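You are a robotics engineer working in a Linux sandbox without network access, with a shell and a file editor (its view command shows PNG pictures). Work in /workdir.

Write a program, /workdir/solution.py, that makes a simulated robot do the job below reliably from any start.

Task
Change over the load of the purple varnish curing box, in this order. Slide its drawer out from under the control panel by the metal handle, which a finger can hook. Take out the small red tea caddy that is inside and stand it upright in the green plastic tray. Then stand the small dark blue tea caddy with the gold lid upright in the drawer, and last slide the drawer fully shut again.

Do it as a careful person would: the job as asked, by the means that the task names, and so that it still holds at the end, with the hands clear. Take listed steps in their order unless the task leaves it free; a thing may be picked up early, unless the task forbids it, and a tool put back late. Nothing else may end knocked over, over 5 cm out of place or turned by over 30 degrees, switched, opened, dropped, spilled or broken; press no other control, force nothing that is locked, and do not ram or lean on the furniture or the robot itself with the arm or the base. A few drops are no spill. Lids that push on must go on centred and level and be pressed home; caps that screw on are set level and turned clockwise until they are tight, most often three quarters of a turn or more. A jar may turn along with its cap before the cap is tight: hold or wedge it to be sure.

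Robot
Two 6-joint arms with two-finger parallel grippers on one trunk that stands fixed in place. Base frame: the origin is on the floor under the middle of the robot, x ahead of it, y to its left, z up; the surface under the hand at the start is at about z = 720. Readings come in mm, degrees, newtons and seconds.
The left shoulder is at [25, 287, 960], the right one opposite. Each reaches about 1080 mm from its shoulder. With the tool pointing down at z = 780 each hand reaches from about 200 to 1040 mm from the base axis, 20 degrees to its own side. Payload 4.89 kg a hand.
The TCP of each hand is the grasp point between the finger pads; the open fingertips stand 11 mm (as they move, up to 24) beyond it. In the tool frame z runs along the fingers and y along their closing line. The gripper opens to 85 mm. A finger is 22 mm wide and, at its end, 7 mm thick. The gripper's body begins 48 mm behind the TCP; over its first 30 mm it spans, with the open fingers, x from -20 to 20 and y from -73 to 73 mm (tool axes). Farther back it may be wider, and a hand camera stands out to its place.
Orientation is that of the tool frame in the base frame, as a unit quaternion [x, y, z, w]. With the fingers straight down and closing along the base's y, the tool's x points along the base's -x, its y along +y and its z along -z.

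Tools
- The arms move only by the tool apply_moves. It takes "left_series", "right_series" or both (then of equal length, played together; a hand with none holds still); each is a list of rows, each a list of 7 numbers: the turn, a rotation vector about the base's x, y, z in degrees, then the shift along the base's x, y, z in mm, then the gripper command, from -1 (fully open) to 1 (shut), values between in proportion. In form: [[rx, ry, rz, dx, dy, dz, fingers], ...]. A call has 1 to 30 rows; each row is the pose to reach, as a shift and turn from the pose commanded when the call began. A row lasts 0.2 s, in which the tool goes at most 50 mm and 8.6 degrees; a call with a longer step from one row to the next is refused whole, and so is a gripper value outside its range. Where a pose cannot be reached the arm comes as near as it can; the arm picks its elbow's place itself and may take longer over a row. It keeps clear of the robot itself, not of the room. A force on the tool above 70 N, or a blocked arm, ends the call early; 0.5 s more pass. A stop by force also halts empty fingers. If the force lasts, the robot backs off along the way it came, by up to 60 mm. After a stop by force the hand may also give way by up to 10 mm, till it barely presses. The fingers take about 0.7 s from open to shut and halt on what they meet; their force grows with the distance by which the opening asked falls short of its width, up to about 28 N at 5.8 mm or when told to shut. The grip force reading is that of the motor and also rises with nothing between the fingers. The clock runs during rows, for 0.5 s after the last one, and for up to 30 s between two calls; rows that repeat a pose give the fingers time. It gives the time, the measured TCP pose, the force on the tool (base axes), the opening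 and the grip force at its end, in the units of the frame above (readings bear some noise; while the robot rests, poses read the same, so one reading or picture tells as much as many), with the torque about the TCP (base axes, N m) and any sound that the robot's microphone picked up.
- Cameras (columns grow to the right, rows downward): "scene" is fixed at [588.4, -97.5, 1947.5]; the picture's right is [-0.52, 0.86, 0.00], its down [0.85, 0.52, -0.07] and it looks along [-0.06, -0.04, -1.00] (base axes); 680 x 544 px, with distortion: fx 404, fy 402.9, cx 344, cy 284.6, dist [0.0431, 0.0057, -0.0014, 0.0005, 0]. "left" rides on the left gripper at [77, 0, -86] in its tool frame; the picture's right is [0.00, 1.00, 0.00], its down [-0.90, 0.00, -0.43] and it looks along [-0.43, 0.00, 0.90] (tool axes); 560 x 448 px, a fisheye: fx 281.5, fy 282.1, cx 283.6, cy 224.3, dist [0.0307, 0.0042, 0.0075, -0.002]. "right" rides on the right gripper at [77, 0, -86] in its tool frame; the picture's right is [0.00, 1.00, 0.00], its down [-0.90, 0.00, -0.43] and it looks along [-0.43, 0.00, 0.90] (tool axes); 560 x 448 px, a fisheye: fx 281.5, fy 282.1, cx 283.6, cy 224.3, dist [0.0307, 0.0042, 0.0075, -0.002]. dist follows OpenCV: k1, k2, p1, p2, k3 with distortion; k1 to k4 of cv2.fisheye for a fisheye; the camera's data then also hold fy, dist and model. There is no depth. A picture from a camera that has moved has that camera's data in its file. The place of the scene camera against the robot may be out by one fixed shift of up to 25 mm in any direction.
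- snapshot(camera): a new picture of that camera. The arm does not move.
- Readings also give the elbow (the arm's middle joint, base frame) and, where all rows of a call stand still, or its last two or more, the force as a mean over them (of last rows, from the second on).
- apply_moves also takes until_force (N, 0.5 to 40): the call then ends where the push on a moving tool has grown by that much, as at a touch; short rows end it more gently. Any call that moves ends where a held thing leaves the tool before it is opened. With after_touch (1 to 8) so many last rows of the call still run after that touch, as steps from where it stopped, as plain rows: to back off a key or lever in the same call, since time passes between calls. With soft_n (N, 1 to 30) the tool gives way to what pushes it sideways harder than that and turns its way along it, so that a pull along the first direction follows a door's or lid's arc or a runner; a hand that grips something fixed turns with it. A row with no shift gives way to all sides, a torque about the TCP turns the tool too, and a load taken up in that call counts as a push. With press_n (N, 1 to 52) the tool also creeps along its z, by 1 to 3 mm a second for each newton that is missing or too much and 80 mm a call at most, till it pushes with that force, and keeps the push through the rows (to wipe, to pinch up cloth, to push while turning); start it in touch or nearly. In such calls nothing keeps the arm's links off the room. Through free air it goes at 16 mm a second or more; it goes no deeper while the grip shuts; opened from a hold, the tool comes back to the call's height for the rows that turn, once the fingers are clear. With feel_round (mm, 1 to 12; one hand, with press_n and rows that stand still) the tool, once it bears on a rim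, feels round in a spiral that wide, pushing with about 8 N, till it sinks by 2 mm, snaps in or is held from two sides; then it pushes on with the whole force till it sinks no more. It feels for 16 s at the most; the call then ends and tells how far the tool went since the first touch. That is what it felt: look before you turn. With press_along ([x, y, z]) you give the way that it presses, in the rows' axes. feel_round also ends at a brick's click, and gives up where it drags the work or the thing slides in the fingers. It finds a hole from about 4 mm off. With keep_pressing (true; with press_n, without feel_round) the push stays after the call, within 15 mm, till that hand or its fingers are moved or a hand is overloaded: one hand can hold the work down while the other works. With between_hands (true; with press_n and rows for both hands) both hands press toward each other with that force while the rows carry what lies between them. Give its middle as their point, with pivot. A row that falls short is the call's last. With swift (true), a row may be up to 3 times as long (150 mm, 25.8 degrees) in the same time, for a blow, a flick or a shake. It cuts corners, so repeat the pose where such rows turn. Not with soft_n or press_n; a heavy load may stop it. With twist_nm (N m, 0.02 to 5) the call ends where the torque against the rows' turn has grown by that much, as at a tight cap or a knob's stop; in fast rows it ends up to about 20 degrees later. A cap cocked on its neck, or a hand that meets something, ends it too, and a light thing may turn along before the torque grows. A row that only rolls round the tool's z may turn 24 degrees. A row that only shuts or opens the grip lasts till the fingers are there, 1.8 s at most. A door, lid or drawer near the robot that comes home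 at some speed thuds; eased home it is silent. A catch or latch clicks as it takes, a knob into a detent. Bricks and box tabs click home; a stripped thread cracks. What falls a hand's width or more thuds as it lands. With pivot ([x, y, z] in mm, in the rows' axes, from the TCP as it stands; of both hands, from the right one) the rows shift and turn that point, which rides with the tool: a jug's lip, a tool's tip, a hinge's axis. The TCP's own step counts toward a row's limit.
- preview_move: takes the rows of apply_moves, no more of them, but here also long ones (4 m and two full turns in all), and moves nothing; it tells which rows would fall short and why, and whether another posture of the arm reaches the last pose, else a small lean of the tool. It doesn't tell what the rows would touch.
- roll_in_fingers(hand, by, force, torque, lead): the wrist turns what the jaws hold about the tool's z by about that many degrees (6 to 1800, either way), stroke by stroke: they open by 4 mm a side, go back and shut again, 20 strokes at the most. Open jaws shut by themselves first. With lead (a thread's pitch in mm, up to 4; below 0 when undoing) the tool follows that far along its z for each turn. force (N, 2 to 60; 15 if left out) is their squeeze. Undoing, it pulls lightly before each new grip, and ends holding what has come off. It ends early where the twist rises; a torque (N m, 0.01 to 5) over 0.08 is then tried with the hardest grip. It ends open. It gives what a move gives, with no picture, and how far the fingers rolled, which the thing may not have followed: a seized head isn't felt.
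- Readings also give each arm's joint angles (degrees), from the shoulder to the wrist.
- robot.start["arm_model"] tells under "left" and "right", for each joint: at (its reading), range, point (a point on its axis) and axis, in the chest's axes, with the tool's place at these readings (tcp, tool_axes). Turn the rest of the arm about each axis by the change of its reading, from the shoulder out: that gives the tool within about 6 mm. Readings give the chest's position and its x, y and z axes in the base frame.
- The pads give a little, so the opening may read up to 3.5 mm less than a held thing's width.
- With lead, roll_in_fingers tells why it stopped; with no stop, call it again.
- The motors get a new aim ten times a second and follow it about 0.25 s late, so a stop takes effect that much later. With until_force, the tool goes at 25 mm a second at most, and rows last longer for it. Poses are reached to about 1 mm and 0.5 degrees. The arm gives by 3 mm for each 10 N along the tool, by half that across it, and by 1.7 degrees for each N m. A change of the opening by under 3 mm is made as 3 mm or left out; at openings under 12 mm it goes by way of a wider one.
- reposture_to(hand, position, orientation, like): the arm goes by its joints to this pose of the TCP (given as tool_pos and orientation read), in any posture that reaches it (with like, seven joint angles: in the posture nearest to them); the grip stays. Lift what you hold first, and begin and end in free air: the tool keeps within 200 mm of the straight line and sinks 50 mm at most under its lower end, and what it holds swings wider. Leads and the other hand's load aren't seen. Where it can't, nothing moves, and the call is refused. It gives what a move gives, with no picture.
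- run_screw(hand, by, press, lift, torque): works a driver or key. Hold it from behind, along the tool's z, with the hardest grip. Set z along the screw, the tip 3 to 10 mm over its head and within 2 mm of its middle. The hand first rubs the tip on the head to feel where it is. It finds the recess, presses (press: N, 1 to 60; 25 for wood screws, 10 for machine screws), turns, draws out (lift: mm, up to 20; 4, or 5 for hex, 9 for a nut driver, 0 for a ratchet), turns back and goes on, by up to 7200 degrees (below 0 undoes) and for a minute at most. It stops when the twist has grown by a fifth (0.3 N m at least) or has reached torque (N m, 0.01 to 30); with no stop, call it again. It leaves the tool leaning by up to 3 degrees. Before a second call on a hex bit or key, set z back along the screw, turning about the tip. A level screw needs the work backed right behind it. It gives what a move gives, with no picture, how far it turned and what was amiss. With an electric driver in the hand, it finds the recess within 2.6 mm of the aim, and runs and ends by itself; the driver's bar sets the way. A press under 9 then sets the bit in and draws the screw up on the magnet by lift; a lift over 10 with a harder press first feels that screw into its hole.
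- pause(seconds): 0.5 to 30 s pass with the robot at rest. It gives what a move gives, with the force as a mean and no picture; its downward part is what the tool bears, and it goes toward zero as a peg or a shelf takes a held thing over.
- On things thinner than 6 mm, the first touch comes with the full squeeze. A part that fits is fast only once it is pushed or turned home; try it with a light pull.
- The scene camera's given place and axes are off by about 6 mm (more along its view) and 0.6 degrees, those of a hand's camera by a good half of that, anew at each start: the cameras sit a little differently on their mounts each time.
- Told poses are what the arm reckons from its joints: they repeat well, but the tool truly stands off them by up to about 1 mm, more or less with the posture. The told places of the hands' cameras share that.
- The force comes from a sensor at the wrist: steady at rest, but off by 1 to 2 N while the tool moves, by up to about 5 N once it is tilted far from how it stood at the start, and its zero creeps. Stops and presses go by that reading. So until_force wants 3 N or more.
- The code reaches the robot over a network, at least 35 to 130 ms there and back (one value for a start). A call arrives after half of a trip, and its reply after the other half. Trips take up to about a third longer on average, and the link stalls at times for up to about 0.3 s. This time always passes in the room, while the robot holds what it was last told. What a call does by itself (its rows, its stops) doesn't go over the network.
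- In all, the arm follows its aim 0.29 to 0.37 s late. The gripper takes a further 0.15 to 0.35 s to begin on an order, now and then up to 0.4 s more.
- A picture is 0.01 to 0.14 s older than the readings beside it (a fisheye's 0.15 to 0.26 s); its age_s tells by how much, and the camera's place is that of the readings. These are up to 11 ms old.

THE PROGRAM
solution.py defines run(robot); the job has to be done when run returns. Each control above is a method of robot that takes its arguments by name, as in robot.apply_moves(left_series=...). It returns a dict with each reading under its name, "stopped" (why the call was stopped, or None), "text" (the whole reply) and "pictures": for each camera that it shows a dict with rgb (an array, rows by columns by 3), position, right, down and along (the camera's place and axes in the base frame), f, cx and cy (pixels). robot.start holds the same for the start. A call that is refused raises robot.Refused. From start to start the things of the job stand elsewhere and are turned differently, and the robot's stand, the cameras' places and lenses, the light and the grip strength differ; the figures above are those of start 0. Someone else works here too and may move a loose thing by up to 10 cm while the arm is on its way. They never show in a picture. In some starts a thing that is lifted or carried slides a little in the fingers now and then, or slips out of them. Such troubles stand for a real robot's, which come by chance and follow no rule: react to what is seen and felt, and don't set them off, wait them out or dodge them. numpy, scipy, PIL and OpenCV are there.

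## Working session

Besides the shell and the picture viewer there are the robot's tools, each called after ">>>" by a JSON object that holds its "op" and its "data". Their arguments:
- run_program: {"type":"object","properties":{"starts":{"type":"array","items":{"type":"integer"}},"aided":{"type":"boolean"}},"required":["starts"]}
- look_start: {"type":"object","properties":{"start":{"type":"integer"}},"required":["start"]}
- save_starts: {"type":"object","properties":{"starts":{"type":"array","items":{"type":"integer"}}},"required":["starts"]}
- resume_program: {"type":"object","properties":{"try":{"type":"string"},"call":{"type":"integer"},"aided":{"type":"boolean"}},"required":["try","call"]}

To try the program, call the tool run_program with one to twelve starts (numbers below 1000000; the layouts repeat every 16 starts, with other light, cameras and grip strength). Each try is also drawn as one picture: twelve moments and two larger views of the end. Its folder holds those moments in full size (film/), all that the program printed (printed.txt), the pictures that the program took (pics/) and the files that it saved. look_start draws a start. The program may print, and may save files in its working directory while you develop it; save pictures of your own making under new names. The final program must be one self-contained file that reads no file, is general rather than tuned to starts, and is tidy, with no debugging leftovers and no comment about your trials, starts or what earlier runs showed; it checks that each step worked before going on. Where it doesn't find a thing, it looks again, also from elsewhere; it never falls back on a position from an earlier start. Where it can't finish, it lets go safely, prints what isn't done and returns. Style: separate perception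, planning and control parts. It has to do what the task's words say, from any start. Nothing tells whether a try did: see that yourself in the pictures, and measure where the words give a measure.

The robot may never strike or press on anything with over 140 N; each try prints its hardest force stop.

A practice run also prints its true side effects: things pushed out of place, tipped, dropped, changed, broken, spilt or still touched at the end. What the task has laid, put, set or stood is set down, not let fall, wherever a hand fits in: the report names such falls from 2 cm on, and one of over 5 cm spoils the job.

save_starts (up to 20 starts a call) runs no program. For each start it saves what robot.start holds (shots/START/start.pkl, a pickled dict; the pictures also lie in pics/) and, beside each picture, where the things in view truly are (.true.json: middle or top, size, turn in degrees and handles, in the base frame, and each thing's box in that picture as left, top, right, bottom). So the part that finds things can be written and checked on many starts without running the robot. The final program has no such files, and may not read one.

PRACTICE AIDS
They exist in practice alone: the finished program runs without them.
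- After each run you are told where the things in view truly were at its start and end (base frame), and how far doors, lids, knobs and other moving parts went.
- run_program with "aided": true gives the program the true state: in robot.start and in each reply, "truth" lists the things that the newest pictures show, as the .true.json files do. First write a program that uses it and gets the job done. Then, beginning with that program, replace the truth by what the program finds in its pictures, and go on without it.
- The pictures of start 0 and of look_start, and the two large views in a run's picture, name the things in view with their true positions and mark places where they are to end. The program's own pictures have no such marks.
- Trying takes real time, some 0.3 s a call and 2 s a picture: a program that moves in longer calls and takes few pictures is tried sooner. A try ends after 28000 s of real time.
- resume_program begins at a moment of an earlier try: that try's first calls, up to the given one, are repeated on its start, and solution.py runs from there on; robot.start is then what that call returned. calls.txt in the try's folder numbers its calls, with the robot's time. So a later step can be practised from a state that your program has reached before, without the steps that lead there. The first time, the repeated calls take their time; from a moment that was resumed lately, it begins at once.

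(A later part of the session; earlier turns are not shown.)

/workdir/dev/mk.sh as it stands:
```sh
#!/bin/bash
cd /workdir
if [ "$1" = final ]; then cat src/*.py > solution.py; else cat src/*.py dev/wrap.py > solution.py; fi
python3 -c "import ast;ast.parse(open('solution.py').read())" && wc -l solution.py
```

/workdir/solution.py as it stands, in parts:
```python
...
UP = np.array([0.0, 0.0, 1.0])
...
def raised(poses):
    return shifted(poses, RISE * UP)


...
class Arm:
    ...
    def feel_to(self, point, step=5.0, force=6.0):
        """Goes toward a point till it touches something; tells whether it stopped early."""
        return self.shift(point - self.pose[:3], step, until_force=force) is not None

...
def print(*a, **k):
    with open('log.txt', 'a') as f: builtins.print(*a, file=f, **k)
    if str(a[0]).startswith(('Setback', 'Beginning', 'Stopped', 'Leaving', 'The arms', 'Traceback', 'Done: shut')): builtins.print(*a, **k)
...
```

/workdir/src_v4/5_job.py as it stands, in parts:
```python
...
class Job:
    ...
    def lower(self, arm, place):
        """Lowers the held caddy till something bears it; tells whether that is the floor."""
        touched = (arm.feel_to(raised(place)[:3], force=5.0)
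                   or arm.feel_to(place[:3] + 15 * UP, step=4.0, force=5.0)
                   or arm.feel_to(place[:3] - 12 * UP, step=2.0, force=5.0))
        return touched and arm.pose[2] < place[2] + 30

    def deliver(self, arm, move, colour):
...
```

```bash
cd /workdir && grep -n -B2 -A2 "FAKE stopped" runs/016_start4/log.txt | grep -A3 "uf5.0" | cut -c1-200 | head -40; echo ----; grep -B14 -A3 "red caddy is no longer" runs/016_start8/log.txt | cut -c1-230
```

```text
212-  #143 t400.8 r n15 [  0.    0.    0.   -0.2  -0.3 -72.    1. ] uf5.0 -> [885.7   3.3 828.    0.1  -0.2   8.8] F [0.3, 0.3, 2.0] gap 47.9  []
213-  #144 t402.4 r n4 [  0.    0.    0.   -0.2  -0.1 -15.1   1. ] uf5.0 -> [884.9   2.3 812.7   0.2  -0.2   8.7] F [1.5, 0.1, 1.0] gap 47.9  []
214:   FAKE stopped in row 2: blocked (FAKE)
215-  #145 t404.3 r n3 [ 0.   0.   0.   0.   0.   0.  -0.9] uf -> [884.7   2.5 812.7   0.2  -0.2   8.7] F [1.1, 0.3, 1.4] gap 80.5  []
216-  #146 t405.9 r n4 [ 0.   0.   0.   0.   0.  45.  -0.9] uf -> [885.2   2.6 857.7   0.2  -0.2   8.7] F [0.5, 0.0, 0.6] gap 80.5  []
----
  #78 t174.6 l n3 [ 0.   0.   0.   0.   0.   0.  -0.9] uf -> [349.7 314.3 997.    0.2  -0.    9.9] F [-0.6, 0.3, 0.0] gap 80.1  []
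  #79 t177.5 l n11 [   0.   -10.1   -0.2  -29.3 -245.2  -53.7   -0.9] uf -> [320.5  69.2 943.1  -0.2   0.3  20.2] F [-0.5, -0.2, 0.5] gap 80.1  []
  #80 t179.2 l n3 [ 0.  0.  0.  0.  0.  0. -1.] uf -> [320.6  69.2 943.1  -0.2   0.3  20.2] F [-0.9, -0.3, 0.8] gap 85.0  []
  #81 snap left [([358.0, 71.0, 742.0], 0), ([660.0, -444.0, 738.0], 0)] [([335.0, 22.0, 724.0], -99.0)] [([[789.0, 0.0, 788.0]], 200.0)]
    find_caddies [(array([358.,  71., 742.]), array([0., 0., 1.]), 0.95, 1)]
    PLAN Carry(side='left', pick=array([358. ,  71. , 755. ,  22.4,   0. ,   0. ]), opening=np.float64(80.0), goal='tray', height=18.0, place=array([349.1,  22.3, 755. ,  22.4,   0. ,   0. ]), release=np.float64(80.0)) room [24.6]
  #82 t188.0 l n11 [ -4.2  19.9  22.4  37.4   1.8 -43.1  -0.9] uf -> [358.   70.9 900.   22.3  -0.1  -0.1] F [-0.7, 0.2, 0.8] gap 80.1  []
  #83 snap left [([358.0, 71.0, 742.0], 0), ([660.0, -444.0, 738.0], 0)] [([335.0, 22.0, 724.0], -99.0)] [([[789.0, 0.0, 788.0]], 200.0)]
    find_caddies [(array([358.4,  70.8, 742. ]), array([0., 0., 1.]), 0.95, 1)]
    PLAN Carry(side='left', pick=array([358.4,  70.8, 755. ,  22.4,   0. ,   0. ]), opening=np.float64(80.0), goal='tray', height=18.0, place=array([349.1,  22.3, 755. ,  22.4,   0. ,   0. ]), release=np.float64(80.0)) room [24.7]
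  #84 t195.1 l n3 [ 0.1 -0.1  0.2  0.4 -0.1  0.  -0.9] uf -> [358.   70.9 900.   22.3  -0.2  -0. ] F [-0.5, 0.1, 0.7] gap 80.1  []
  #85 t200.0 l n21 [   0.     0.     0.     0.4   -0.1 -100.    -0.9] uf6.0 -> [358.8  70.7 800.   22.3  -0.1  -0.1] F [0.3, 0.4, 0.3] gap 80.1  []
  #86 snap left [([275.0, 28.0, 742.0], 0), ([660.0, -444.0, 738.0], 0)] [([335.0, 22.0, 724.0], -99.0)] [([[789.0, 0.0, 788.0]], 200.0)]
    find_caddies [(array([273.6,  27.9, 742. ]), array([0., 0., 1.]), 0.97, 0)]
Setback: the red caddy is no longer where it was.
  #87 t202.3 l n6 [  0.    0.    0.    0.    0.  100.   -0.9] uf -> [358.7  70.5 899.7  22.3  -0.2  -0. ] F [0.0, 0.5, 0.1] gap 80.1  []
  #88 t204.7 l n8 [  9.  -17.9   7.7 -47.9 -27.2  43.6  -0.9] uf -> [310.9  43.3 943.7  30.6  -0.1  20.1] F [-0.6, 0.2, 0.1] gap 80.1  []
  #89 t206.4 l n3 [ 0.  0.  0.  0.  0.  0. -1.] uf -> [310.9  43.3 943.7  30.6  -0.1  20.1] F [-0.2, 0.2, -0.2] gap 85.0  []
```

```bash
cd /workdir && python3 - <<'EOF'
p='src/5_job.py'; s=open(p).read()
old='''        touched = (arm.feel_to(raised(place)[:3], force=5.0)
                   or arm.feel_to(place[:3] + 15 * UP, step=4.0, force=5.0)
                   or arm.feel_to(place[:3] - 12 * UP, step=2.0, force=5.0))
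        return touched and arm.pose[2] < place[2] + 30
'''
new='''        if arm.feel_to(raised(place)[:3], force=5.0):
            return False
        arm.feel_to(place[:3] + 15 * UP, step=4.0, force=5.0)
        touched = arm.feel_to(place[:3] - 12 * UP, step=2.0, force=5.0)
        return touched and arm.pose[2] < place[2] + 30
'''
assert old in s
open(p,'w').write(s.replace(old,new))
EOF
dev/mk.sh final
python3 - <<'EOF'
import ast, re, collections
src=open('/workdir/solution.py').read(); tree=ast.parse(src)
words=collections.Counter(re.findall(r'[A-Za-z_][A-Za-z_0-9]*', src))
defs=set()
for n in ast.walk(tree):
    if isinstance(n,(ast.FunctionDef,ast.ClassDef)): defs.add(n.name)
    if isinstance(n,(ast.Import,ast.ImportFrom)): defs|={a.asname or a.name for a in n.names}
for n in tree.body:
    if isinstance(n,ast.Assign):
        defs|={x.id for t in n.targets for x in ast.walk(t) if isinstance(x,ast.Name)}
print('used once:', [d for d in defs if words[d]<2])
for f in ast.walk(tree):
    if isinstance(f,ast.FunctionDef):
        names=[x for x in ast.walk(f) if isinstance(x,ast.Name)]
        st={x.id for x in names if isinstance(x.ctx,ast.Store)}|{a.arg for a in f.args.args}; ld={x.id for x in names if isinstance(x.ctx,ast.Load)}
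        un=st-ld-{'_','self'}
        if un: print(f.name, un)
print('long lines', sum(len(l)>100 for l in src.split('\n')))
EOF
grep -n -i "truth\|open(\|pickle\|trial\|debug\|start [0-9]\|earlier\|TODO" solution.py; grep -n "print(" solution.py
```

```text
1641 solution.py
used once: ['run']
long lines 0
1331:                print(f"Leaving out one view: {setback}.")
1469:                print(f"Setback: {setback}.")
1593:                print(f"Setback: {setback}.")
1618:                print(f"Beginning the step anew: {setback}.")
1634:            print(f"Done: {steps.pop(0)[0]}.")
1636:        print(f"Stopped: {trouble}. Not done: {'; '.join(name for name, _ in steps)}.")
1641:        print(f"The arms stay where they are: {trouble}.")
```

>>> {"op": "run_program", "data": {"starts": [52,53,54,55,56,57,58,59,60,61,62,63]}}

```text
start 52: the program ran to its end; ended at 292 s after 120 calls; force stops 0; side effects: none; picture: runs/017_start52/film.png
truly, at the start (base frame, mm): varnish curing box drawer middle [1110.0, 50.0, 775.0], slid to 0.0 (shut 0.0, open 200.0); small tea caddy middle [1175.0, 15.0, 770.0], turned 21.0 degrees; pass tray top [345.0, 91.0, 724.0], turned 81.0 degrees; small tea caddy middle [524.0, -375.0, 738.0], turned -2.0 degrees; foam pad middle [620.0, 330.0, 728.0]; ribbon winder crank middle [923.0, 385.0, 820.0], turned to 0.0 degrees (shut 0.0, open 360.0); empty bobbin middle [565.0, 220.0, 733.0], turned -24.0 degrees; ribbon winder zero button middle [854.0, 490.0, 758.0], slid to -0.0 (shut 0.0, open 5.0); empty bobbin middle [565.0, 135.0, 733.0], turned -172.0 degrees; drawer gift box middle [670.0, 550.0, 745.0], turned -90.0 degrees; gift box drawer middle [668.0, 550.0, 736.0], slid to 0.0 (shut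 0.0, open 90.0); varnish curing box power switch middle [1028.0, 170.0, 895.0], turned to 0.0 degrees (shut 0.0, open 90.0); empty bobbin middle [565.0, 50.0, 733.0], turned 97.0 degrees; ribbon winder bobbin cup middle [990.0, 500.0, 788.0], turned to 0.0 degrees (shut 0.0, open 360.0); varnish curing box start button middle [1034.0, 90.0, 902.0], slid to -0.0 (shut 0.0, open 5.0); reject tray middle [400.0, 430.0, 755.0], turned -92.0 degrees
truly, at the end (base frame, mm): varnish curing box drawer middle [1110.0, 50.0, 775.0], slid to 0.0 (shut 0.0, open 200.0); small tea caddy middle [361.0, 89.0, 742.0], turned 6.0 degrees; pass tray top [345.0, 91.0, 724.0], turned 81.0 degrees; small tea caddy middle [1089.0, 51.0, 770.0], turned -7.0 degrees; reject tray middle [400.0, 430.0, 755.0], turned -92.0 degrees; gift box lid middle [560.0, 780.0, 736.0], turned -91.0 degrees; drawer gift box middle [670.0, 550.0, 745.0], turned -90.0 degrees; gift box drawer middle [668.0, 550.0, 736.0], slid to 0.0 (shut 0.0, open 90.0)
truly, parts that move: varnish curing box drawer slides from 0 (shut) to 200 (open) mm: 0 at the start, 0 to 200 on the way, 0 at the end; ribbon winder crank turns from 0 (shut) to 360 (open) degrees: 0 at the start, 0 to 0 on the way, 0 at the end; ribbon winder zero button slides from 0 (shut) to 5 (open) mm: -0 at the start, -0 to -0 on the way, -0 at the end; gift box drawer slides from 0 (shut) to 90 (open) mm: 0 at the start, 0 to 0 on the way, 0 at the end; varnish curing box power switch turns from 0 (shut) to 90 (open) degrees: 0 at the start, 0 to 0 on the way, 0 at the end; ribbon winder bobbin cup turns from 0 (shut) to 360 (open) degrees: 0 at the start, 0 to 0 on the way, 0 at the end; varnish curing box start button slides from 0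 (shut) to 5 (open) mm: -0 at the start, -0 to -0 on the way, -0 at the end
Done: finding the box and the tray.
Done: opening the drawer.
Done: standing the red caddy in the tray.
Setback: the blue caddy is no longer where it was.
Done: standing the blue caddy in the drawer.
Done: shutting the drawer.

start 53: the program ran to its end; ended at 319 s after 135 calls; force stops 0; side effects: none; picture: runs/017_start53/film.png
truly, at the start (base frame, mm): varnish curing box drawer middle [1060.0, 50.0, 775.0], slid to 0.0 (shut 0.0, open 200.0); pass tray top [412.0, 60.0, 724.0], turned 110.0 degrees; small tea caddy middle [800.0, -622.0, 738.0], turned -121.0 degrees; empty bobbin middle [650.0, 131.0, 733.0], turned -24.0 degrees; empty bobbin middle [650.0, 46.0, 733.0], turned -172.0 degrees; passed tray middle [412.0, 60.0, 755.0], turned 110.0 degrees; empty bobbin middle [650.0, -39.0, 733.0], turned 97.0 degrees; foam pad middle [570.0, 330.0, 728.0]
truly, at the end (base frame, mm): varnish curing box drawer middle [1060.0, 50.0, 775.0], slid to 0.0 (shut 0.0, open 200.0); small tea caddy middle [416.0, 40.0, 742.0], turned 151.0 degrees; pass tray top [412.0, 60.0, 724.0], turned 110.0 degrees; small tea caddy middle [1037.0, 54.0, 770.0], turned -125.0 degrees; reject tray middle [350.0, 430.0, 755.0], turned -92.0 degrees; drawer gift box middle [620.0, 550.0, 745.0], turned -90.0 degrees; gift box drawer middle [618.0, 550.0, 736.0], slid to 0.0 (shut 0.0, open 90.0); gift box lid middle [510.0, 780.0, 736.0], turned -91.0 degrees; foam pad middle [570.0, 330.0, 728.0]
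truly, parts that move: varnish curing box drawer slides from 0 (shut) to 200 (open) mm: 0 at the start, 0 to 200 on the way, 0 at the end; gift box drawer slides from 0 (shut) to 90 (open) mm: 0 at the start, 0 to 0 on the way, 0 at the end; ribbon winder crank turns from 0 (shut) to 360 (open) degrees: 0 at the start, 0 to 0 on the way, 0 at the end; ribbon winder zero button slides from 0 (shut) to 5 (open) mm: -0 at the start, -0 to -0 on the way, -0 at the end; varnish curing box power switch turns from 0 (shut) to 90 (open) degrees: 0 at the start, 0 to 0 on the way, 0 at the end; ribbon winder bobbin cup turns from 0 (shut) to 360 (open) degrees: 0 at the start, 0 to 0 on the way, 0 at the end; varnish curing box start button slides from 0 (shut) to 5 (open) mm: -0 at the start, -0 to -0 on the way, -0 at the end
Done: finding the box and the tray.
Done: opening the drawer.
Setback: what the left hand held slipped from its fingers.
Setback: the red caddy has been moved.
Done: standing the red caddy in the tray.
Done: standing the blue caddy in the drawer.
Done: shutting the drawer.

start 54: the program ran to its end; ended at 260 s after 124 calls; force stops 0; side effects: none; picture: runs/017_start54/film.png
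truly, at the start (base frame, mm): varnish curing box drawer middle [1060.0, 50.0, 775.0], slid to 0.0 (shut 0.0, open 200.0); pass tray top [363.0, 105.0, 724.0], turned -112.0 degrees; small tea caddy middle [803.0, -496.0, 738.0], turned -129.0 degrees; empty bobbin middle [583.0, 220.0, 733.0], turned -24.0 degrees; foam pad middle [570.0, 330.0, 728.0]; empty bobbin middle [583.0, 135.0, 733.0], turned -172.0 degrees; ribbon winder crank middle [873.0, 385.0, 820.0], turned to 0.0 degrees (shut 0.0, open 360.0); empty bobbin middle [583.0, 50.0, 733.0], turned 97.0 degrees; ribbon winder zero button middle [804.0, 490.0, 758.0], slid to -0.0 (shut 0.0, open 5.0); varnish curing box power switch middle [978.0, 170.0, 895.0], turned to 0.0 degrees (shut 0.0, open 90.0); drawer gift box middle [620.0, 550.0, 745.0], turned -90.0 degrees; gift box drawer middle [618.0, 550.0, 736.0], slid to 0.0 (shut 0.0, open 90.0); varnish curing box start button middle [984.0, 90.0, 902.0], slid to -0.0 (shut 0.0, open 5.0); passed tray middle [363.0, 105.0, 755.0], turned -112.0 degrees; reject tray middle [350.0, 430.0, 755.0], turned -92.0 degrees
truly, at the end (base frame, mm): varnish curing box drawer middle [1060.0, 50.0, 775.0], slid to 0.0 (shut 0.0, open 200.0); small tea caddy middle [389.0, 99.0, 742.0], turned 167.0 degrees; pass tray top [363.0, 105.0, 724.0], turned -112.0 degrees; small tea caddy middle [1036.0, 53.0, 770.0], turned -130.0 degrees; reject tray middle [350.0, 430.0, 755.0], turned -92.0 degrees; drawer gift box middle [620.0, 550.0, 745.0], turned -90.0 degrees; gift box drawer middle [618.0, 550.0, 736.0], slid to 0.0 (shut 0.0, open 90.0); gift box lid middle [510.0, 780.0, 736.0], turned -91.0 degrees; foam pad middle [570.0, 330.0, 728.0]
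truly, parts that move: varnish curing box drawer slides from 0 (shut) to 200 (open) mm: 0 at the start, 0 to 200 on the way, 0 at the end; ribbon winder crank turns from 0 (shut) to 360 (open) degrees: 0 at the start, 0 to 0 on the way, 0 at the end; ribbon winder zero button slides from 0 (shut) to 5 (open) mm: -0 at the start, -0 to -0 on the way, -0 at the end; varnish curing box power switch turns from 0 (shut) to 90 (open) degrees: 0 at the start, 0 to 0 on the way, 0 at the end; gift box drawer slides from 0 (shut) to 90 (open) mm: 0 at the start, 0 to 0 on the way, 0 at the end; varnish curing box start button slides from 0 (shut) to 5 (open) mm: -0 at the start, -0 to -0 on the way, -0 at the end; ribbon winder bobbin cup turns from 0 (shut) to 360 (open) degrees: 0 at the start, 0 to 0 on the way, 0 at the end
Done: finding the box and the tray.
Done: opening the drawer.
Done: standing the red caddy in the tray.
Done: standing the blue caddy in the drawer.
Done: shutting the drawer.

start 55: the program ran to its end; ended at 336 s after 154 calls; force stops 0; side effects: none; picture: runs/017_start55/film.png
truly, at the start (base frame, mm): varnish curing box drawer middle [1010.0, 0.0, 775.0], slid to 0.0 (shut 0.0, open 200.0); small tea caddy middle [1059.0, -52.0, 770.0], turned -139.0 degrees; pass tray top [308.0, -71.0, 724.0], turned -83.0 degrees; small tea caddy middle [614.0, -530.0, 738.0], turned -75.0 degrees; empty bobbin middle [502.0, 85.0, 733.0], turned -172.0 degrees; empty bobbin middle [502.0, 170.0, 733.0], turned -24.0 degrees; varnish curing box power switch middle [928.0, 120.0, 895.0], turned to 0.0 degrees (shut 0.0, open 90.0); empty bobbin middle [502.0, 0.0, 733.0], turned 97.0 degrees; varnish curing box start button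 middle [934.0, 40.0, 902.0], slid to -0.0 (shut 0.0, open 5.0); foam pad middle [520.0, 280.0, 728.0]; ribbon winder crank middle [823.0, 335.0, 820.0], turned to 0.0 degrees (shut 0.0, open 360.0); ribbon winder zero button middle [754.0, 440.0, 758.0], slid to -0.0 (shut 0.0, open 5.0); satin lining middle [950.0, 240.0, 720.0], its own corners [[870.0, 180.0, 720.0], [1030.0, 180.0, 720.0], [1030.0, 300.0, 720.0], [870.0, 300.0, 720.0]], 100% lying open
truly, at the end (base frame, mm): varnish curing box drawer middle [1010.0, 0.0, 775.0], slid to 0.0 (shut 0.0, open 200.0); small tea caddy middle [311.0, -62.0, 742.0], turned -135.0 degrees; pass tray top [308.0, -71.0, 724.0], turned -83.0 degrees; small tea caddy middle [1042.0, 2.0, 770.0], turned -104.0 degrees; gift box lid middle [460.0, 730.0, 736.0], turned -91.0 degrees; drawer gift box middle [570.0, 500.0, 745.0], turned -90.0 degrees; reject tray middle [300.0, 380.0, 755.0], turned -92.0 degrees; gift box drawer middle [568.0, 500.0, 736.0], slid to 0.0 (shut 0.0, open 90.0); varnish brush middle [619.0, 725.0, 728.0], turned 85.0 degrees; foam pad middle [520.0, 280.0, 728.0]
truly, parts that move: varnish curing box drawer slides from 0 (shut) to 200 (open) mm: 0 at the start, 0 to 200 on the way, 0 at the end; varnish curing box power switch turns from 0 (shut) to 90 (open) degrees: 0 at the start, 0 to 0 on the way, 0 at the end; varnish curing box start button slides from 0 (shut) to 5 (open) mm: -0 at the start, -0 to -0 on the way, -0 at the end; ribbon winder crank turns from 0 (shut) to 360 (open) degrees: 0 at the start, 0 to 0 on the way, 0 at the end; ribbon winder zero button slides from 0 (shut) to 5 (open) mm: -0 at the start, -0 to -0 on the way, -0 at the end; gift box drawer slides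 from 0 (shut) to 90 (open) mm: 0 at the start, 0 to 0 on the way, 0 at the end; ribbon winder bobbin cup turns from 0 (shut) to 360 (open) degrees: 0 at the start, 0 to 0 on the way, 0 at the end
Done: finding the box and the tray.
Done: opening the drawer.
Setback: what the left hand held slipped from its fingers.
Done: standing the red caddy in the tray.
Setback: what the right hand held slipped from its fingers.
Setback: what the right hand held slipped from its fingers.
Done: standing the blue caddy in the drawer.
Done: shutting the drawer.

start 56: the program ran to its end; ended at 274 s after 119 calls; force stops 0; side effects: none; picture: runs/017_start56/film.png
truly, at the start (base frame, mm): varnish curing box drawer middle [1110.0, 0.0, 775.0], slid to 0.0 (shut 0.0, open 200.0); pass tray top [335.0, 22.0, 724.0], turned -99.0 degrees; small tea caddy middle [660.0, -444.0, 738.0], turned 69.0 degrees; foam pad middle [620.0, 280.0, 728.0]; ribbon winder crank middle [923.0, 335.0, 820.0], turned to 0.0 degrees (shut 0.0, open 360.0); ribbon winder zero button middle [854.0, 440.0, 758.0], slid to -0.0 (shut 0.0, open 5.0); drawer gift box middle [670.0, 500.0, 745.0], turned -90.0 degrees; gift box drawer middle [668.0, 500.0, 736.0], slid to 0.0 (shut 0.0, open 90.0); empty bobbin middle [700.0, -142.0, 733.0], turned 97.0 degrees; empty bobbin middle [700.0, 28.0, 733.0], turned -24.0 degrees; varnish curing box power switch middle [1028.0, 120.0, 895.0], turned to 0.0 degrees (shut 0.0, open 90.0); empty bobbin middle [700.0, -57.0, 733.0], turned -172.0 degrees; ribbon winder bobbin cup middle [990.0, 450.0, 788.0], turned to 0.0 degrees (shut 0.0, open 360.0); reject tray middle [400.0, 380.0, 755.0], turned -92.0 degrees; varnish curing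 box start button middle [1034.0, 40.0, 902.0], slid to -0.0 (shut 0.0, open 5.0)
truly, at the end (base frame, mm): varnish curing box drawer middle [1110.0, 0.0, 775.0], slid to 0.0 (shut 0.0, open 200.0); small tea caddy middle [317.0, 77.0, 742.0], turned -60.0 degrees; pass tray top [335.0, 22.0, 724.0], turned -99.0 degrees; reject tray middle [400.0, 380.0, 755.0], turned -92.0 degrees; gift box lid middle [560.0, 730.0, 736.0], turned -91.0 degrees; drawer gift box middle [670.0, 500.0, 745.0], turned -90.0 degrees; gift box drawer middle [668.0, 500.0, 736.0], slid to 0.0 (shut 0.0, open 90.0)
truly, parts that move: varnish curing box drawer slides from 0 (shut) to 200 (open) mm: 0 at the start, 0 to 200 on the way, 0 at the end; ribbon winder crank turns from 0 (shut) to 360 (open) degrees: 0 at the start, 0 to 0 on the way, 0 at the end; ribbon winder zero button slides from 0 (shut) to 5 (open) mm: -0 at the start, -0 to -0 on the way, -0 at the end; gift box drawer slides from 0 (shut) to 90 (open) mm: 0 at the start, 0 to 0 on the way, 0 at the end; varnish curing box power switch turns from 0 (shut) to 90 (open) degrees: 0 at the start, 0 to 0 on the way, 0 at the end; ribbon winder bobbin cup turns from 0 (shut) to 360 (open) degrees: 0 at the start, 0 to 0 on the way, 0 at the end; varnish curing box start button slides from 0 (shut) to 5 (open) mm: -0 at the start, -0 to -0 on the way, -0 at the end
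Done: finding the box and the tray.
Done: opening the drawer.
Done: standing the red caddy in the tray.
Done: standing the blue caddy in the drawer.
Done: shutting the drawer.

start 57: the program ran to its end; ended at 255 s after 109 calls; force stops 0; side effects: none; picture: runs/017_start57/film.png
truly, at the start (base frame, mm): varnish curing box drawer middle [1110.0, 50.0, 775.0], slid to 0.0 (shut 0.0, open 200.0); small tea caddy middle [1098.0, -11.0, 770.0], turned 56.0 degrees; pass tray top [392.0, -26.0, 724.0], turned 159.0 degrees; small tea caddy middle [768.0, -319.0, 738.0], turned -17.0 degrees; varnish curing box drawer compartment top [1164.0, 50.0, 752.0], turned -90.0 degrees; empty bobbin middle [700.0, 52.0, 733.0], turned -24.0 degrees; foam pad middle [620.0, 330.0, 728.0]; empty bobbin middle [700.0, -33.0, 733.0], turned -172.0 degrees; varnish curing box power switch middle [1028.0, 170.0, 895.0], turned to 0.0 degrees (shut 0.0, open 90.0); ribbon winder crank middle [923.0, 385.0, 820.0], turned to 0.0 degrees (shut 0.0, open 360.0); empty bobbin middle [700.0, -118.0, 733.0], turned 97.0 degrees; varnish curing box start button middle [1034.0, 90.0, 902.0], slid to -0.0 (shut 0.0, open 5.0)
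truly, at the end (base frame, mm): varnish curing box drawer middle [1110.0, 50.0, 775.0], slid to 0.0 (shut 0.0, open 200.0); small tea caddy middle [396.0, -36.0, 742.0], turned 56.0 degrees; pass tray top [392.0, -26.0, 724.0], turned 159.0 degrees; small tea caddy middle [1088.0, 3.0, 770.0], turned -17.0 degrees; reject tray middle [400.0, 430.0, 755.0], turned -92.0 degrees; gift box lid middle [560.0, 780.0, 736.0], turned -91.0 degrees; drawer gift box middle [670.0, 550.0, 745.0], turned -90.0 degrees; gift box drawer middle [668.0, 550.0, 736.0], slid to 0.0 (shut 0.0, open 90.0)
truly, parts that move: varnish curing box drawer slides from 0 (shut) to 200 (open) mm: 0 at the start, 0 to 200 on the way, 0 at the end; varnish curing box power switch turns from 0 (shut) to 90 (open) degrees: 0 at the start, 0 to 0 on the way, 0 at the end; ribbon winder crank turns from 0 (shut) to 360 (open) degrees: 0 at the start, 0 to 0 on the way, 0 at the end; varnish curing box start button slides from 0 (shut) to 5 (open) mm: -0 at the start, -0 to -0 on the way, -0 at the end; gift box drawer slides from 0 (shut) to 90 (open) mm: 0 at the start, 0 to 0 on the way, 0 at the end; ribbon winder zero button slides from 0 (shut) to 5 (open) mm: -0 at the start, -0 to -0 on the way, -0 at the end; ribbon winder bobbin cup turns from 0 (shut) to 360 (open) degrees: 0 at the start, 0 to 0 on the way, 0 at the end
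Done: finding the box and the tray.
Done: opening the drawer.
Done: standing the red caddy in the tray.
Done: standing the blue caddy in the drawer.
Done: shutting the drawer.

start 58: the program ran to its end; ended at 254 s after 108 calls; force stops 0; side effects: none; picture: runs/017_start58/film.png
truly, at the start (base frame, mm): varnish curing box drawer middle [1110.0, 50.0, 775.0], slid to 0.0 (shut 0.0, open 200.0); pass tray top [450.0, 12.0, 724.0], turned -144.0 degrees; small tea caddy middle [646.0, -394.0, 738.0], turned 159.0 degrees; foam pad middle [620.0, 330.0, 728.0]; empty bobbin middle [700.0, 89.0, 733.0], turned -24.0 degrees; empty bobbin middle [700.0, -81.0, 733.0], turned 97.0 degrees; empty bobbin middle [700.0, 4.0, 733.0], turned -172.0 degrees; ribbon winder crank middle [923.0, 385.0, 820.0], turned to 0.0 degrees (shut 0.0, open 360.0); passed tray middle [450.0, 12.0, 755.0], turned -144.0 degrees; varnish curing box power switch middle [1028.0, 170.0, 895.0], turned to 0.0 degrees (shut 0.0, open 90.0); varnish curing box start button middle [1034.0, 90.0, 902.0], slid to -0.0 (shut 0.0, open 5.0); ribbon winder zero button middle [854.0, 490.0, 758.0], slid to -0.0 (shut 0.0, open 5.0); drawer gift box middle [670.0, 550.0, 745.0], turned -90.0 degrees; gift box drawer middle [668.0, 550.0, 736.0], slid to 0.0 (shut 0.0, open 90.0); reject tray middle [400.0, 430.0, 755.0], turned -92.0 degrees
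truly, at the end (base frame, mm): varnish curing box drawer middle [1110.0, 50.0, 775.0], slid to 0.0 (shut 0.0, open 200.0); small tea caddy middle [453.0, 16.0, 742.0], turned -54.0 degrees; pass tray top [450.0, 12.0, 724.0], turned -144.0 degrees; reject tray middle [400.0, 430.0, 755.0], turned -92.0 degrees; gift box lid middle [560.0, 780.0, 736.0], turned -91.0 degrees; drawer gift box middle [670.0, 550.0, 745.0], turned -90.0 degrees; gift box drawer middle [668.0, 550.0, 736.0], slid to 0.0 (shut 0.0, open 90.0)
truly, parts that move: varnish curing box drawer slides from 0 (shut) to 200 (open) mm: 0 at the start, 0 to 200 on the way, 0 at the end; ribbon winder crank turns from 0 (shut) to 360 (open) degrees: 0 at the start, 0 to 0 on the way, 0 at the end; varnish curing box power switch turns from 0 (shut) to 90 (open) degrees: 0 at the start, 0 to 0 on the way, 0 at the end; varnish curing box start button slides from 0 (shut) to 5 (open) mm: -0 at the start, -0 to -0 on the way, -0 at the end; ribbon winder zero button slides from 0 (shut) to 5 (open) mm: -0 at the start, -0 to -0 on the way, -0 at the end; gift box drawer slides from 0 (shut) to 90 (open) mm: 0 at the start, 0 to 0 on the way, 0 at the end; ribbon winder bobbin cup turns from 0 (shut) to 360 (open) degrees: 0 at the start, 0 to 0 on the way, 0 at the end
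Done: finding the box and the tray.
Done: opening the drawer.
Done: standing the red caddy in the tray.
Done: standing the blue caddy in the drawer.
Done: shutting the drawer.

start 59: the program ran to its end; ended at 261 s after 112 calls; force stops 0; side effects: none; picture: runs/017_start59/film.png
truly, at the start (base frame, mm): varnish curing box drawer middle [1110.0, 50.0, 775.0], slid to 0.0 (shut 0.0, open 200.0); pass tray top [501.0, 56.0, 724.0], turned -86.0 degrees; small tea caddy middle [834.0, -495.0, 738.0], turned -6.0 degrees; foam pad middle [620.0, 330.0, 728.0]; passed tray middle [501.0, 56.0, 755.0], turned -86.0 degrees; empty bobbin middle [795.0, 220.0, 733.0], turned -24.0 degrees; empty bobbin middle [795.0, 135.0, 733.0], turned -172.0 degrees; empty bobbin middle [795.0, 50.0, 733.0], turned 97.0 degrees; reject tray middle [400.0, 430.0, 755.0], turned -92.0 degrees; ribbon winder crank middle [923.0, 385.0, 820.0], turned to 0.0 degrees (shut 0.0, open 360.0); drawer gift box middle [670.0, 550.0, 745.0], turned -90.0 degrees; gift box drawer middle [668.0, 550.0, 736.0], slid to 0.0 (shut 0.0, open 90.0); ribbon winder zero button middle [853.0, 490.0, 758.0], slid to -0.0 (shut 0.0, open 5.0); varnish curing box power switch middle [1028.0, 170.0, 895.0], turned to 0.0 degrees (shut 0.0, open 90.0)
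truly, at the end (base frame, mm): varnish curing box drawer middle [1110.0, 50.0, 775.0], slid to 0.0 (shut 0.0, open 200.0); small tea caddy middle [515.0, 60.0, 742.0], turned 101.0 degrees; pass tray top [501.0, 56.0, 724.0], turned -86.0 degrees; small tea caddy middle [1092.0, 6.0, 770.0], turned -6.0 degrees; reject tray middle [400.0, 430.0, 755.0], turned -92.0 degrees; gift box lid middle [560.0, 780.0, 736.0], turned -91.0 degrees; drawer gift box middle [670.0, 550.0, 745.0], turned -90.0 degrees; gift box drawer middle [668.0, 550.0, 736.0], slid to 0.0 (shut 0.0, open 90.0)
truly, parts that move: varnish curing box drawer slides from 0 (shut) to 200 (open) mm: 0 at the start, 0 to 200 on the way, 0 at the end; ribbon winder crank turns from 0 (shut) to 360 (open) degrees: 0 at the start, 0 to 0 on the way, 0 at the end; gift box drawer slides from 0 (shut) to 90 (open) mm: 0 at the start, 0 to 0 on the way, 0 at the end; ribbon winder zero button slides from 0 (shut) to 5 (open) mm: -0 at the start, -0 to -0 on the way, -0 at the end; varnish curing box power switch turns from 0 (shut) to 90 (open) degrees: 0 at the start, 0 to 0 on the way, 0 at the end; varnish curing box start button slides from 0 (shut) to 5 (open) mm: -0 at the start, -0 to -0 on the way, -0 at the end; ribbon winder bobbin cup turns from 0 (shut) to 360 (open) degrees: 0 at the start, 0 to 0 on the way, 0 at the end
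Done: finding the box and the tray.
Done: opening the drawer.
Done: standing the red caddy in the tray.
Done: standing the blue caddy in the drawer.
Done: shutting the drawer.

start 60: the program ran to its end; ended at 492 s after 213 calls; force stops 0; side effects: none; picture: runs/017_start60/film.png
truly, at the start (base frame, mm): varnish curing box drawer middle [1060.0, 50.0, 775.0], slid to 0.0 (shut 0.0, open 200.0); pass tray top [383.0, 47.0, 724.0], turned 8.0 degrees; small tea caddy middle [931.0, -577.0, 738.0], turned 60.0 degrees; foam pad middle [570.0, 330.0, 728.0]; empty bobbin middle [650.0, 58.0, 733.0], turned -24.0 degrees; passed tray middle [383.0, 47.0, 755.0], turned 8.0 degrees; empty bobbin middle [650.0, -112.0, 733.0], turned 97.0 degrees; empty bobbin middle [650.0, -27.0, 733.0], turned -172.0 degrees; reject tray middle [350.0, 430.0, 755.0], turned -92.0 degrees; ribbon winder crank middle [873.0, 385.0, 820.0], turned to 0.0 degrees (shut 0.0, open 360.0)
truly, at the end (base frame, mm): varnish curing box drawer middle [1060.0, 50.0, 775.0], slid to 0.0 (shut 0.0, open 200.0); small tea caddy middle [380.0, 59.0, 742.0], turned -13.0 degrees; pass tray top [383.0, 47.0, 724.0], turned 8.0 degrees; reject tray middle [350.0, 430.0, 755.0], turned -92.0 degrees; drawer gift box middle [620.0, 550.0, 745.0], turned -90.0 degrees; gift box drawer middle [618.0, 550.0, 736.0], slid to 0.0 (shut 0.0, open 90.0); gift box lid middle [510.0, 780.0, 736.0], turned -91.0 degrees; foam pad middle [570.0, 330.0, 728.0]
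truly, parts that move: varnish curing box drawer slides from 0 (shut) to 200 (open) mm: 0 at the start, 0 to 200 on the way, 0 at the end; ribbon winder crank turns from 0 (shut) to 360 (open) degrees: 0 at the start, 0 to 0 on the way, 0 at the end; gift box drawer slides from 0 (shut) to 90 (open) mm: 0 at the start, 0 to 0 on the way, 0 at the end; ribbon winder zero button slides from 0 (shut) to 5 (open) mm: -0 at the start, -0 to -0 on the way, -0 at the end; varnish curing box power switch turns from 0 (shut) to 90 (open) degrees: 0 at the start, 0 to 0 on the way, 0 at the end; ribbon winder bobbin cup turns from 0 (shut) to 360 (open) degrees: 0 at the start, 0 to 0 on the way, 0 at the end; varnish curing box start button slides from 0 (shut) to 5 (open) mm: -0 at the start, -0 to -0 on the way, -0 at the end
Done: finding the box and the tray.
Done: opening the drawer.
Setback: what the left hand held slipped from its fingers.
Setback: what the left hand held slipped from its fingers.
Setback: what the left hand held slipped from its fingers.
Setback: what the left hand held slipped from its fingers.
Setback: what the left hand held slipped from its fingers.
Setback: the red caddy has been moved.
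Done: standing the red caddy in the tray.
Setback: what the right hand held slipped from its fingers.
Done: standing the blue caddy in the drawer.
Done: shutting the drawer.

start 61: the program ran to its end; ended at 292 s after 122 calls; force stops 0; side effects: none; picture: runs/017_start61/film.png
truly, at the start (base frame, mm): varnish curing box drawer middle [1110.0, 50.0, 775.0], slid to 0.0 (shut 0.0, open 200.0); small tea caddy middle [1116.0, 103.0, 770.0], turned -78.0 degrees; pass tray top [366.0, 116.0, 724.0], turned -156.0 degrees; small tea caddy middle [687.0, -344.0, 738.0], turned -58.0 degrees; foam pad middle [620.0, 330.0, 728.0]; empty bobbin middle [658.0, 220.0, 733.0], turned -24.0 degrees; empty bobbin middle [658.0, 135.0, 733.0], turned -172.0 degrees; reject tray middle [400.0, 430.0, 755.0], turned -92.0 degrees; empty bobbin middle [658.0, 50.0, 733.0], turned 97.0 degrees; passed tray middle [366.0, 116.0, 755.0], turned -156.0 degrees; drawer gift box middle [670.0, 550.0, 745.0], turned -90.0 degrees; gift box drawer middle [668.0, 550.0, 736.0], slid to 0.0 (shut 0.0, open 90.0)
truly, at the end (base frame, mm): varnish curing box drawer middle [1110.0, 50.0, 775.0], slid to 0.0 (shut 0.0, open 200.0); small tea caddy middle [358.0, 119.0, 742.0], turned -77.0 degrees; pass tray top [366.0, 116.0, 724.0], turned -156.0 degrees; small tea caddy middle [1088.0, 53.0, 770.0], turned -52.0 degrees; reject tray middle [400.0, 430.0, 755.0], turned -92.0 degrees; drawer gift box middle [670.0, 550.0, 745.0], turned -90.0 degrees; gift box drawer middle [668.0, 550.0, 736.0], slid to 0.0 (shut 0.0, open 90.0)
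truly, parts that move: varnish curing box drawer slides from 0 (shut) to 200 (open) mm: 0 at the start, 0 to 200 on the way, 0 at the end; gift box drawer slides from 0 (shut) to 90 (open) mm: 0 at the start, 0 to 0 on the way, 0 at the end; ribbon winder crank turns from 0 (shut) to 360 (open) degrees: 0 at the start, 0 to 0 on the way, 0 at the end; ribbon winder zero button slides from 0 (shut) to 5 (open) mm: -0 at the start, -0 to -0 on the way, -0 at the end; varnish curing box power switch turns from 0 (shut) to 90 (open) degrees: 0 at the start, 0 to 0 on the way, 0 at the end; varnish curing box start button slides from 0 (shut) to 5 (open) mm: -0 at the start, -0 to -0 on the way, -0 at the end; ribbon winder bobbin cup turns from 0 (shut) to 360 (open) degrees: 0 at the start, 0 to 0 on the way, 0 at the end
Done: finding the box and the tray.
Done: opening the drawer.
Done: standing the red caddy in the tray.
Setback: the blue caddy has been moved.
Done: standing the blue caddy in the drawer.
Done: shutting the drawer.

start 62: the program ran to its end; ended at 245 s after 109 calls; force stops 0; side effects: none; picture: runs/017_start62/film.png
truly, at the start (base frame, mm): varnish curing box drawer middle [1060.0, 50.0, 775.0], slid to 0.0 (shut 0.0, open 200.0); pass tray top [410.0, 106.0, 724.0], turned -157.0 degrees; small tea caddy middle [1008.0, -504.0, 738.0], turned -130.0 degrees; empty bobbin middle [732.0, 220.0, 733.0], turned -24.0 degrees; empty bobbin middle [732.0, 135.0, 733.0], turned -172.0 degrees; foam pad middle [570.0, 330.0, 728.0]; empty bobbin middle [732.0, 50.0, 733.0], turned 97.0 degrees; ribbon winder crank middle [873.0, 385.0, 820.0], turned to 0.0 degrees (shut 0.0, open 360.0); varnish curing box power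 switch middle [978.0, 170.0, 895.0], turned to 0.0 degrees (shut 0.0, open 90.0); varnish curing box start button middle [984.0, 90.0, 902.0], slid to -0.0 (shut 0.0, open 5.0); passed tray middle [410.0, 106.0, 755.0], turned -157.0 degrees; ribbon winder zero button middle [804.0, 490.0, 758.0], slid to -0.0 (shut 0.0, open 5.0); drawer gift box middle [620.0, 550.0, 745.0], turned -90.0 degrees; gift box drawer middle [618.0, 550.0, 736.0], slid to 0.0 (shut 0.0, open 90.0); satin lining middle [1000.0, 290.0, 720.0], its own corners [[920.0, 230.0, 720.0], [1080.0, 230.0, 720.0], [1080.0, 350.0, 720.0], [920.0, 350.0, 720.0]], 100% lying open
truly, at the end (base frame, mm): varnish curing box drawer middle [1060.0, 50.0, 775.0], slid to 0.0 (shut 0.0, open 200.0); small tea caddy middle [434.0, 94.0, 742.0], turned -140.0 degrees; pass tray top [410.0, 106.0, 724.0], turned -157.0 degrees; small tea caddy middle [1091.0, 54.0, 770.0], turned -71.0 degrees; reject tray middle [350.0, 430.0, 755.0], turned -92.0 degrees; drawer gift box middle [620.0, 550.0, 745.0], turned -90.0 degrees; gift box drawer middle [618.0, 550.0, 736.0], slid to 0.0 (shut 0.0, open 90.0); gift box lid middle [510.0, 780.0, 736.0], turned -91.0 degrees; foam pad middle [570.0, 330.0, 728.0]
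truly, parts that move: varnish curing box drawer slides from 0 (shut) to 200 (open) mm: 0 at the start, 0 to 200 on the way, 0 at the end; ribbon winder crank turns from 0 (shut) to 360 (open) degrees: 0 at the start, 0 to 0 on the way, 0 at the end; varnish curing box power switch turns from 0 (shut) to 90 (open) degrees: 0 at the start, 0 to 0 on the way, 0 at the end; varnish curing box start button slides from 0 (shut) to 5 (open) mm: -0 at the start, -0 to -0 on the way, -0 at the end; ribbon winder zero button slides from 0 (shut) to 5 (open) mm: -0 at the start, -0 to -0 on the way, -0 at the end; gift box drawer slides from 0 (shut) to 90 (open) mm: 0 at the start, 0 to 0 on the way, 0 at the end; ribbon winder bobbin cup turns from 0 (shut) to 360 (open) degrees: 0 at the start, 0 to 0 on the way, 0 at the end
Done: finding the box and the tray.
Done: opening the drawer.
Done: standing the red caddy in the tray.
Done: standing the blue caddy in the drawer.
Done: shutting the drawer.

start 63: the program ran to its end; ended at 316 s after 148 calls; force stops 0; side effects: none; picture: runs/017_start63/film.png
truly, at the start (base frame, mm): varnish curing box drawer middle [1060.0, 0.0, 775.0], slid to 0.0 (shut 0.0, open 200.0); pass tray top [392.0, 43.0, 724.0], turned -151.0 degrees; small tea caddy middle [607.0, -365.0, 738.0], turned -123.0 degrees; foam pad middle [570.0, 280.0, 728.0]; empty bobbin middle [650.0, 69.0, 733.0], turned -24.0 degrees; drawer gift box middle [620.0, 500.0, 745.0], turned -90.0 degrees; gift box drawer middle [618.0, 500.0, 736.0], slid to 0.0 (shut 0.0, open 90.0); reject tray middle [350.0, 380.0, 755.0], turned -92.0 degrees; ribbon winder crank middle [873.0, 335.0, 820.0], turned to 0.0 degrees (shut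 0.0, open 360.0); ribbon winder zero button middle [804.0, 440.0, 758.0], slid to -0.0 (shut 0.0, open 5.0); passed tray middle [392.0, 43.0, 755.0], turned -151.0 degrees; empty bobbin middle [650.0, -101.0, 733.0], turned 97.0 degrees; empty bobbin middle [650.0, -16.0, 733.0], turned -172.0 degrees; varnish curing box power switch middle [978.0, 120.0, 895.0], turned to 0.0 degrees (shut 0.0, open 90.0)
truly, at the end (base frame, mm): varnish curing box drawer middle [1060.0, 0.0, 775.0], slid to 0.0 (shut 0.0, open 200.0); small tea caddy middle [385.0, 32.0, 742.0], turned -23.0 degrees; pass tray top [392.0, 43.0, 724.0], turned -151.0 degrees; reject tray middle [350.0, 380.0, 755.0], turned -92.0 degrees; drawer gift box middle [620.0, 500.0, 745.0], turned -90.0 degrees; gift box drawer middle [618.0, 500.0, 736.0], slid to 0.0 (shut 0.0, open 90.0)
truly, parts that move: varnish curing box drawer slides from 0 (shut) to 200 (open) mm: 0 at the start, 0 to 200 on the way, 0 at the end; gift box drawer slides from 0 (shut) to 90 (open) mm: 0 at the start, 0 to 0 on the way, 0 at the end; ribbon winder crank turns from 0 (shut) to 360 (open) degrees: 0 at the start, 0 to 0 on the way, 0 at the end; ribbon winder zero button slides from 0 (shut) to 5 (open) mm: -0 at the start, -0 to -0 on the way, -0 at the end; varnish curing box power switch turns from 0 (shut) to 90 (open) degrees: 0 at the start, 0 to 0 on the way, 0 at the end; ribbon winder bobbin cup turns from 0 (shut) to 360 (open) degrees: 0 at the start, 0 to 0 on the way, 0 at the end; varnish curing box start button slides from 0 (shut) to 5 (open) mm: -0 at the start, -0 to -0 on the way, -0 at the end
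Done: finding the box and the tray.
Done: opening the drawer.
Done: standing the red caddy in the tray.
Setback: what the right hand held slipped from its fingers.
Setback: what the right hand held slipped from its fingers.
Setback: the blue caddy has been moved.
Done: standing the blue caddy in the drawer.
Done: shutting the drawer.
```

```bash
cd /workdir && cat > dev/mont2.py <<'EOF'
import sys, glob, cv2, numpy as np
run, starts = sys.argv[1], sys.argv[2:]
tiles = []
for s in starts:
    ps = sorted(glob.glob(f'runs/{run}_start{s}/pics/*.png'))
    scenes = [i for i, p in enumerate(ps) if 'scene' in p]
    for p in (ps[scenes[2] - 1], ps[-3], ps[-1]):
        im = cv2.resize(cv2.imread(p), (280, 224), interpolation=cv2.INTER_AREA)
        cv2.putText(im, f"{s} {p.split('/')[-1][:3]}", (5, 20), 0, 0.6, (0, 0, 255), 2)
        tiles.append(im)
cv2.imwrite('dev/v.png', np.vstack([np.hstack(tiles[i:i+6]) for i in range(0, len(tiles), 6)]))
EOF
python3 dev/mont2.py 017 52 53 54 55 56 57 58 59 60 61 62 63; ls runs/017_start60/pics/*.png | xargs -n1 basename | tr '\n' ' '
```

```text
000_left.png 000_right.png 000_scene.png 004_scene.png 008_left.png 010_left.png 012_left.png 038_left.png 041_left.png 044_left.png 048_left.png 061_left.png 064_left.png 068_left.png 080_left.png 083_left.png 087_left.png 099_left.png 102_left.png 106_left.png 116_left.png 119_left.png 122_left.png 134_left.png 136_left.png 140_left.png 144_left.png 147_left.png 150_left.png 158_left.png 168_left.png 172_scene.png 174_right.png 176_right.png 180_right.png 198_right.png 204_left.png 207_left.png 224_left.png 227_left.png 250_left.png 
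```

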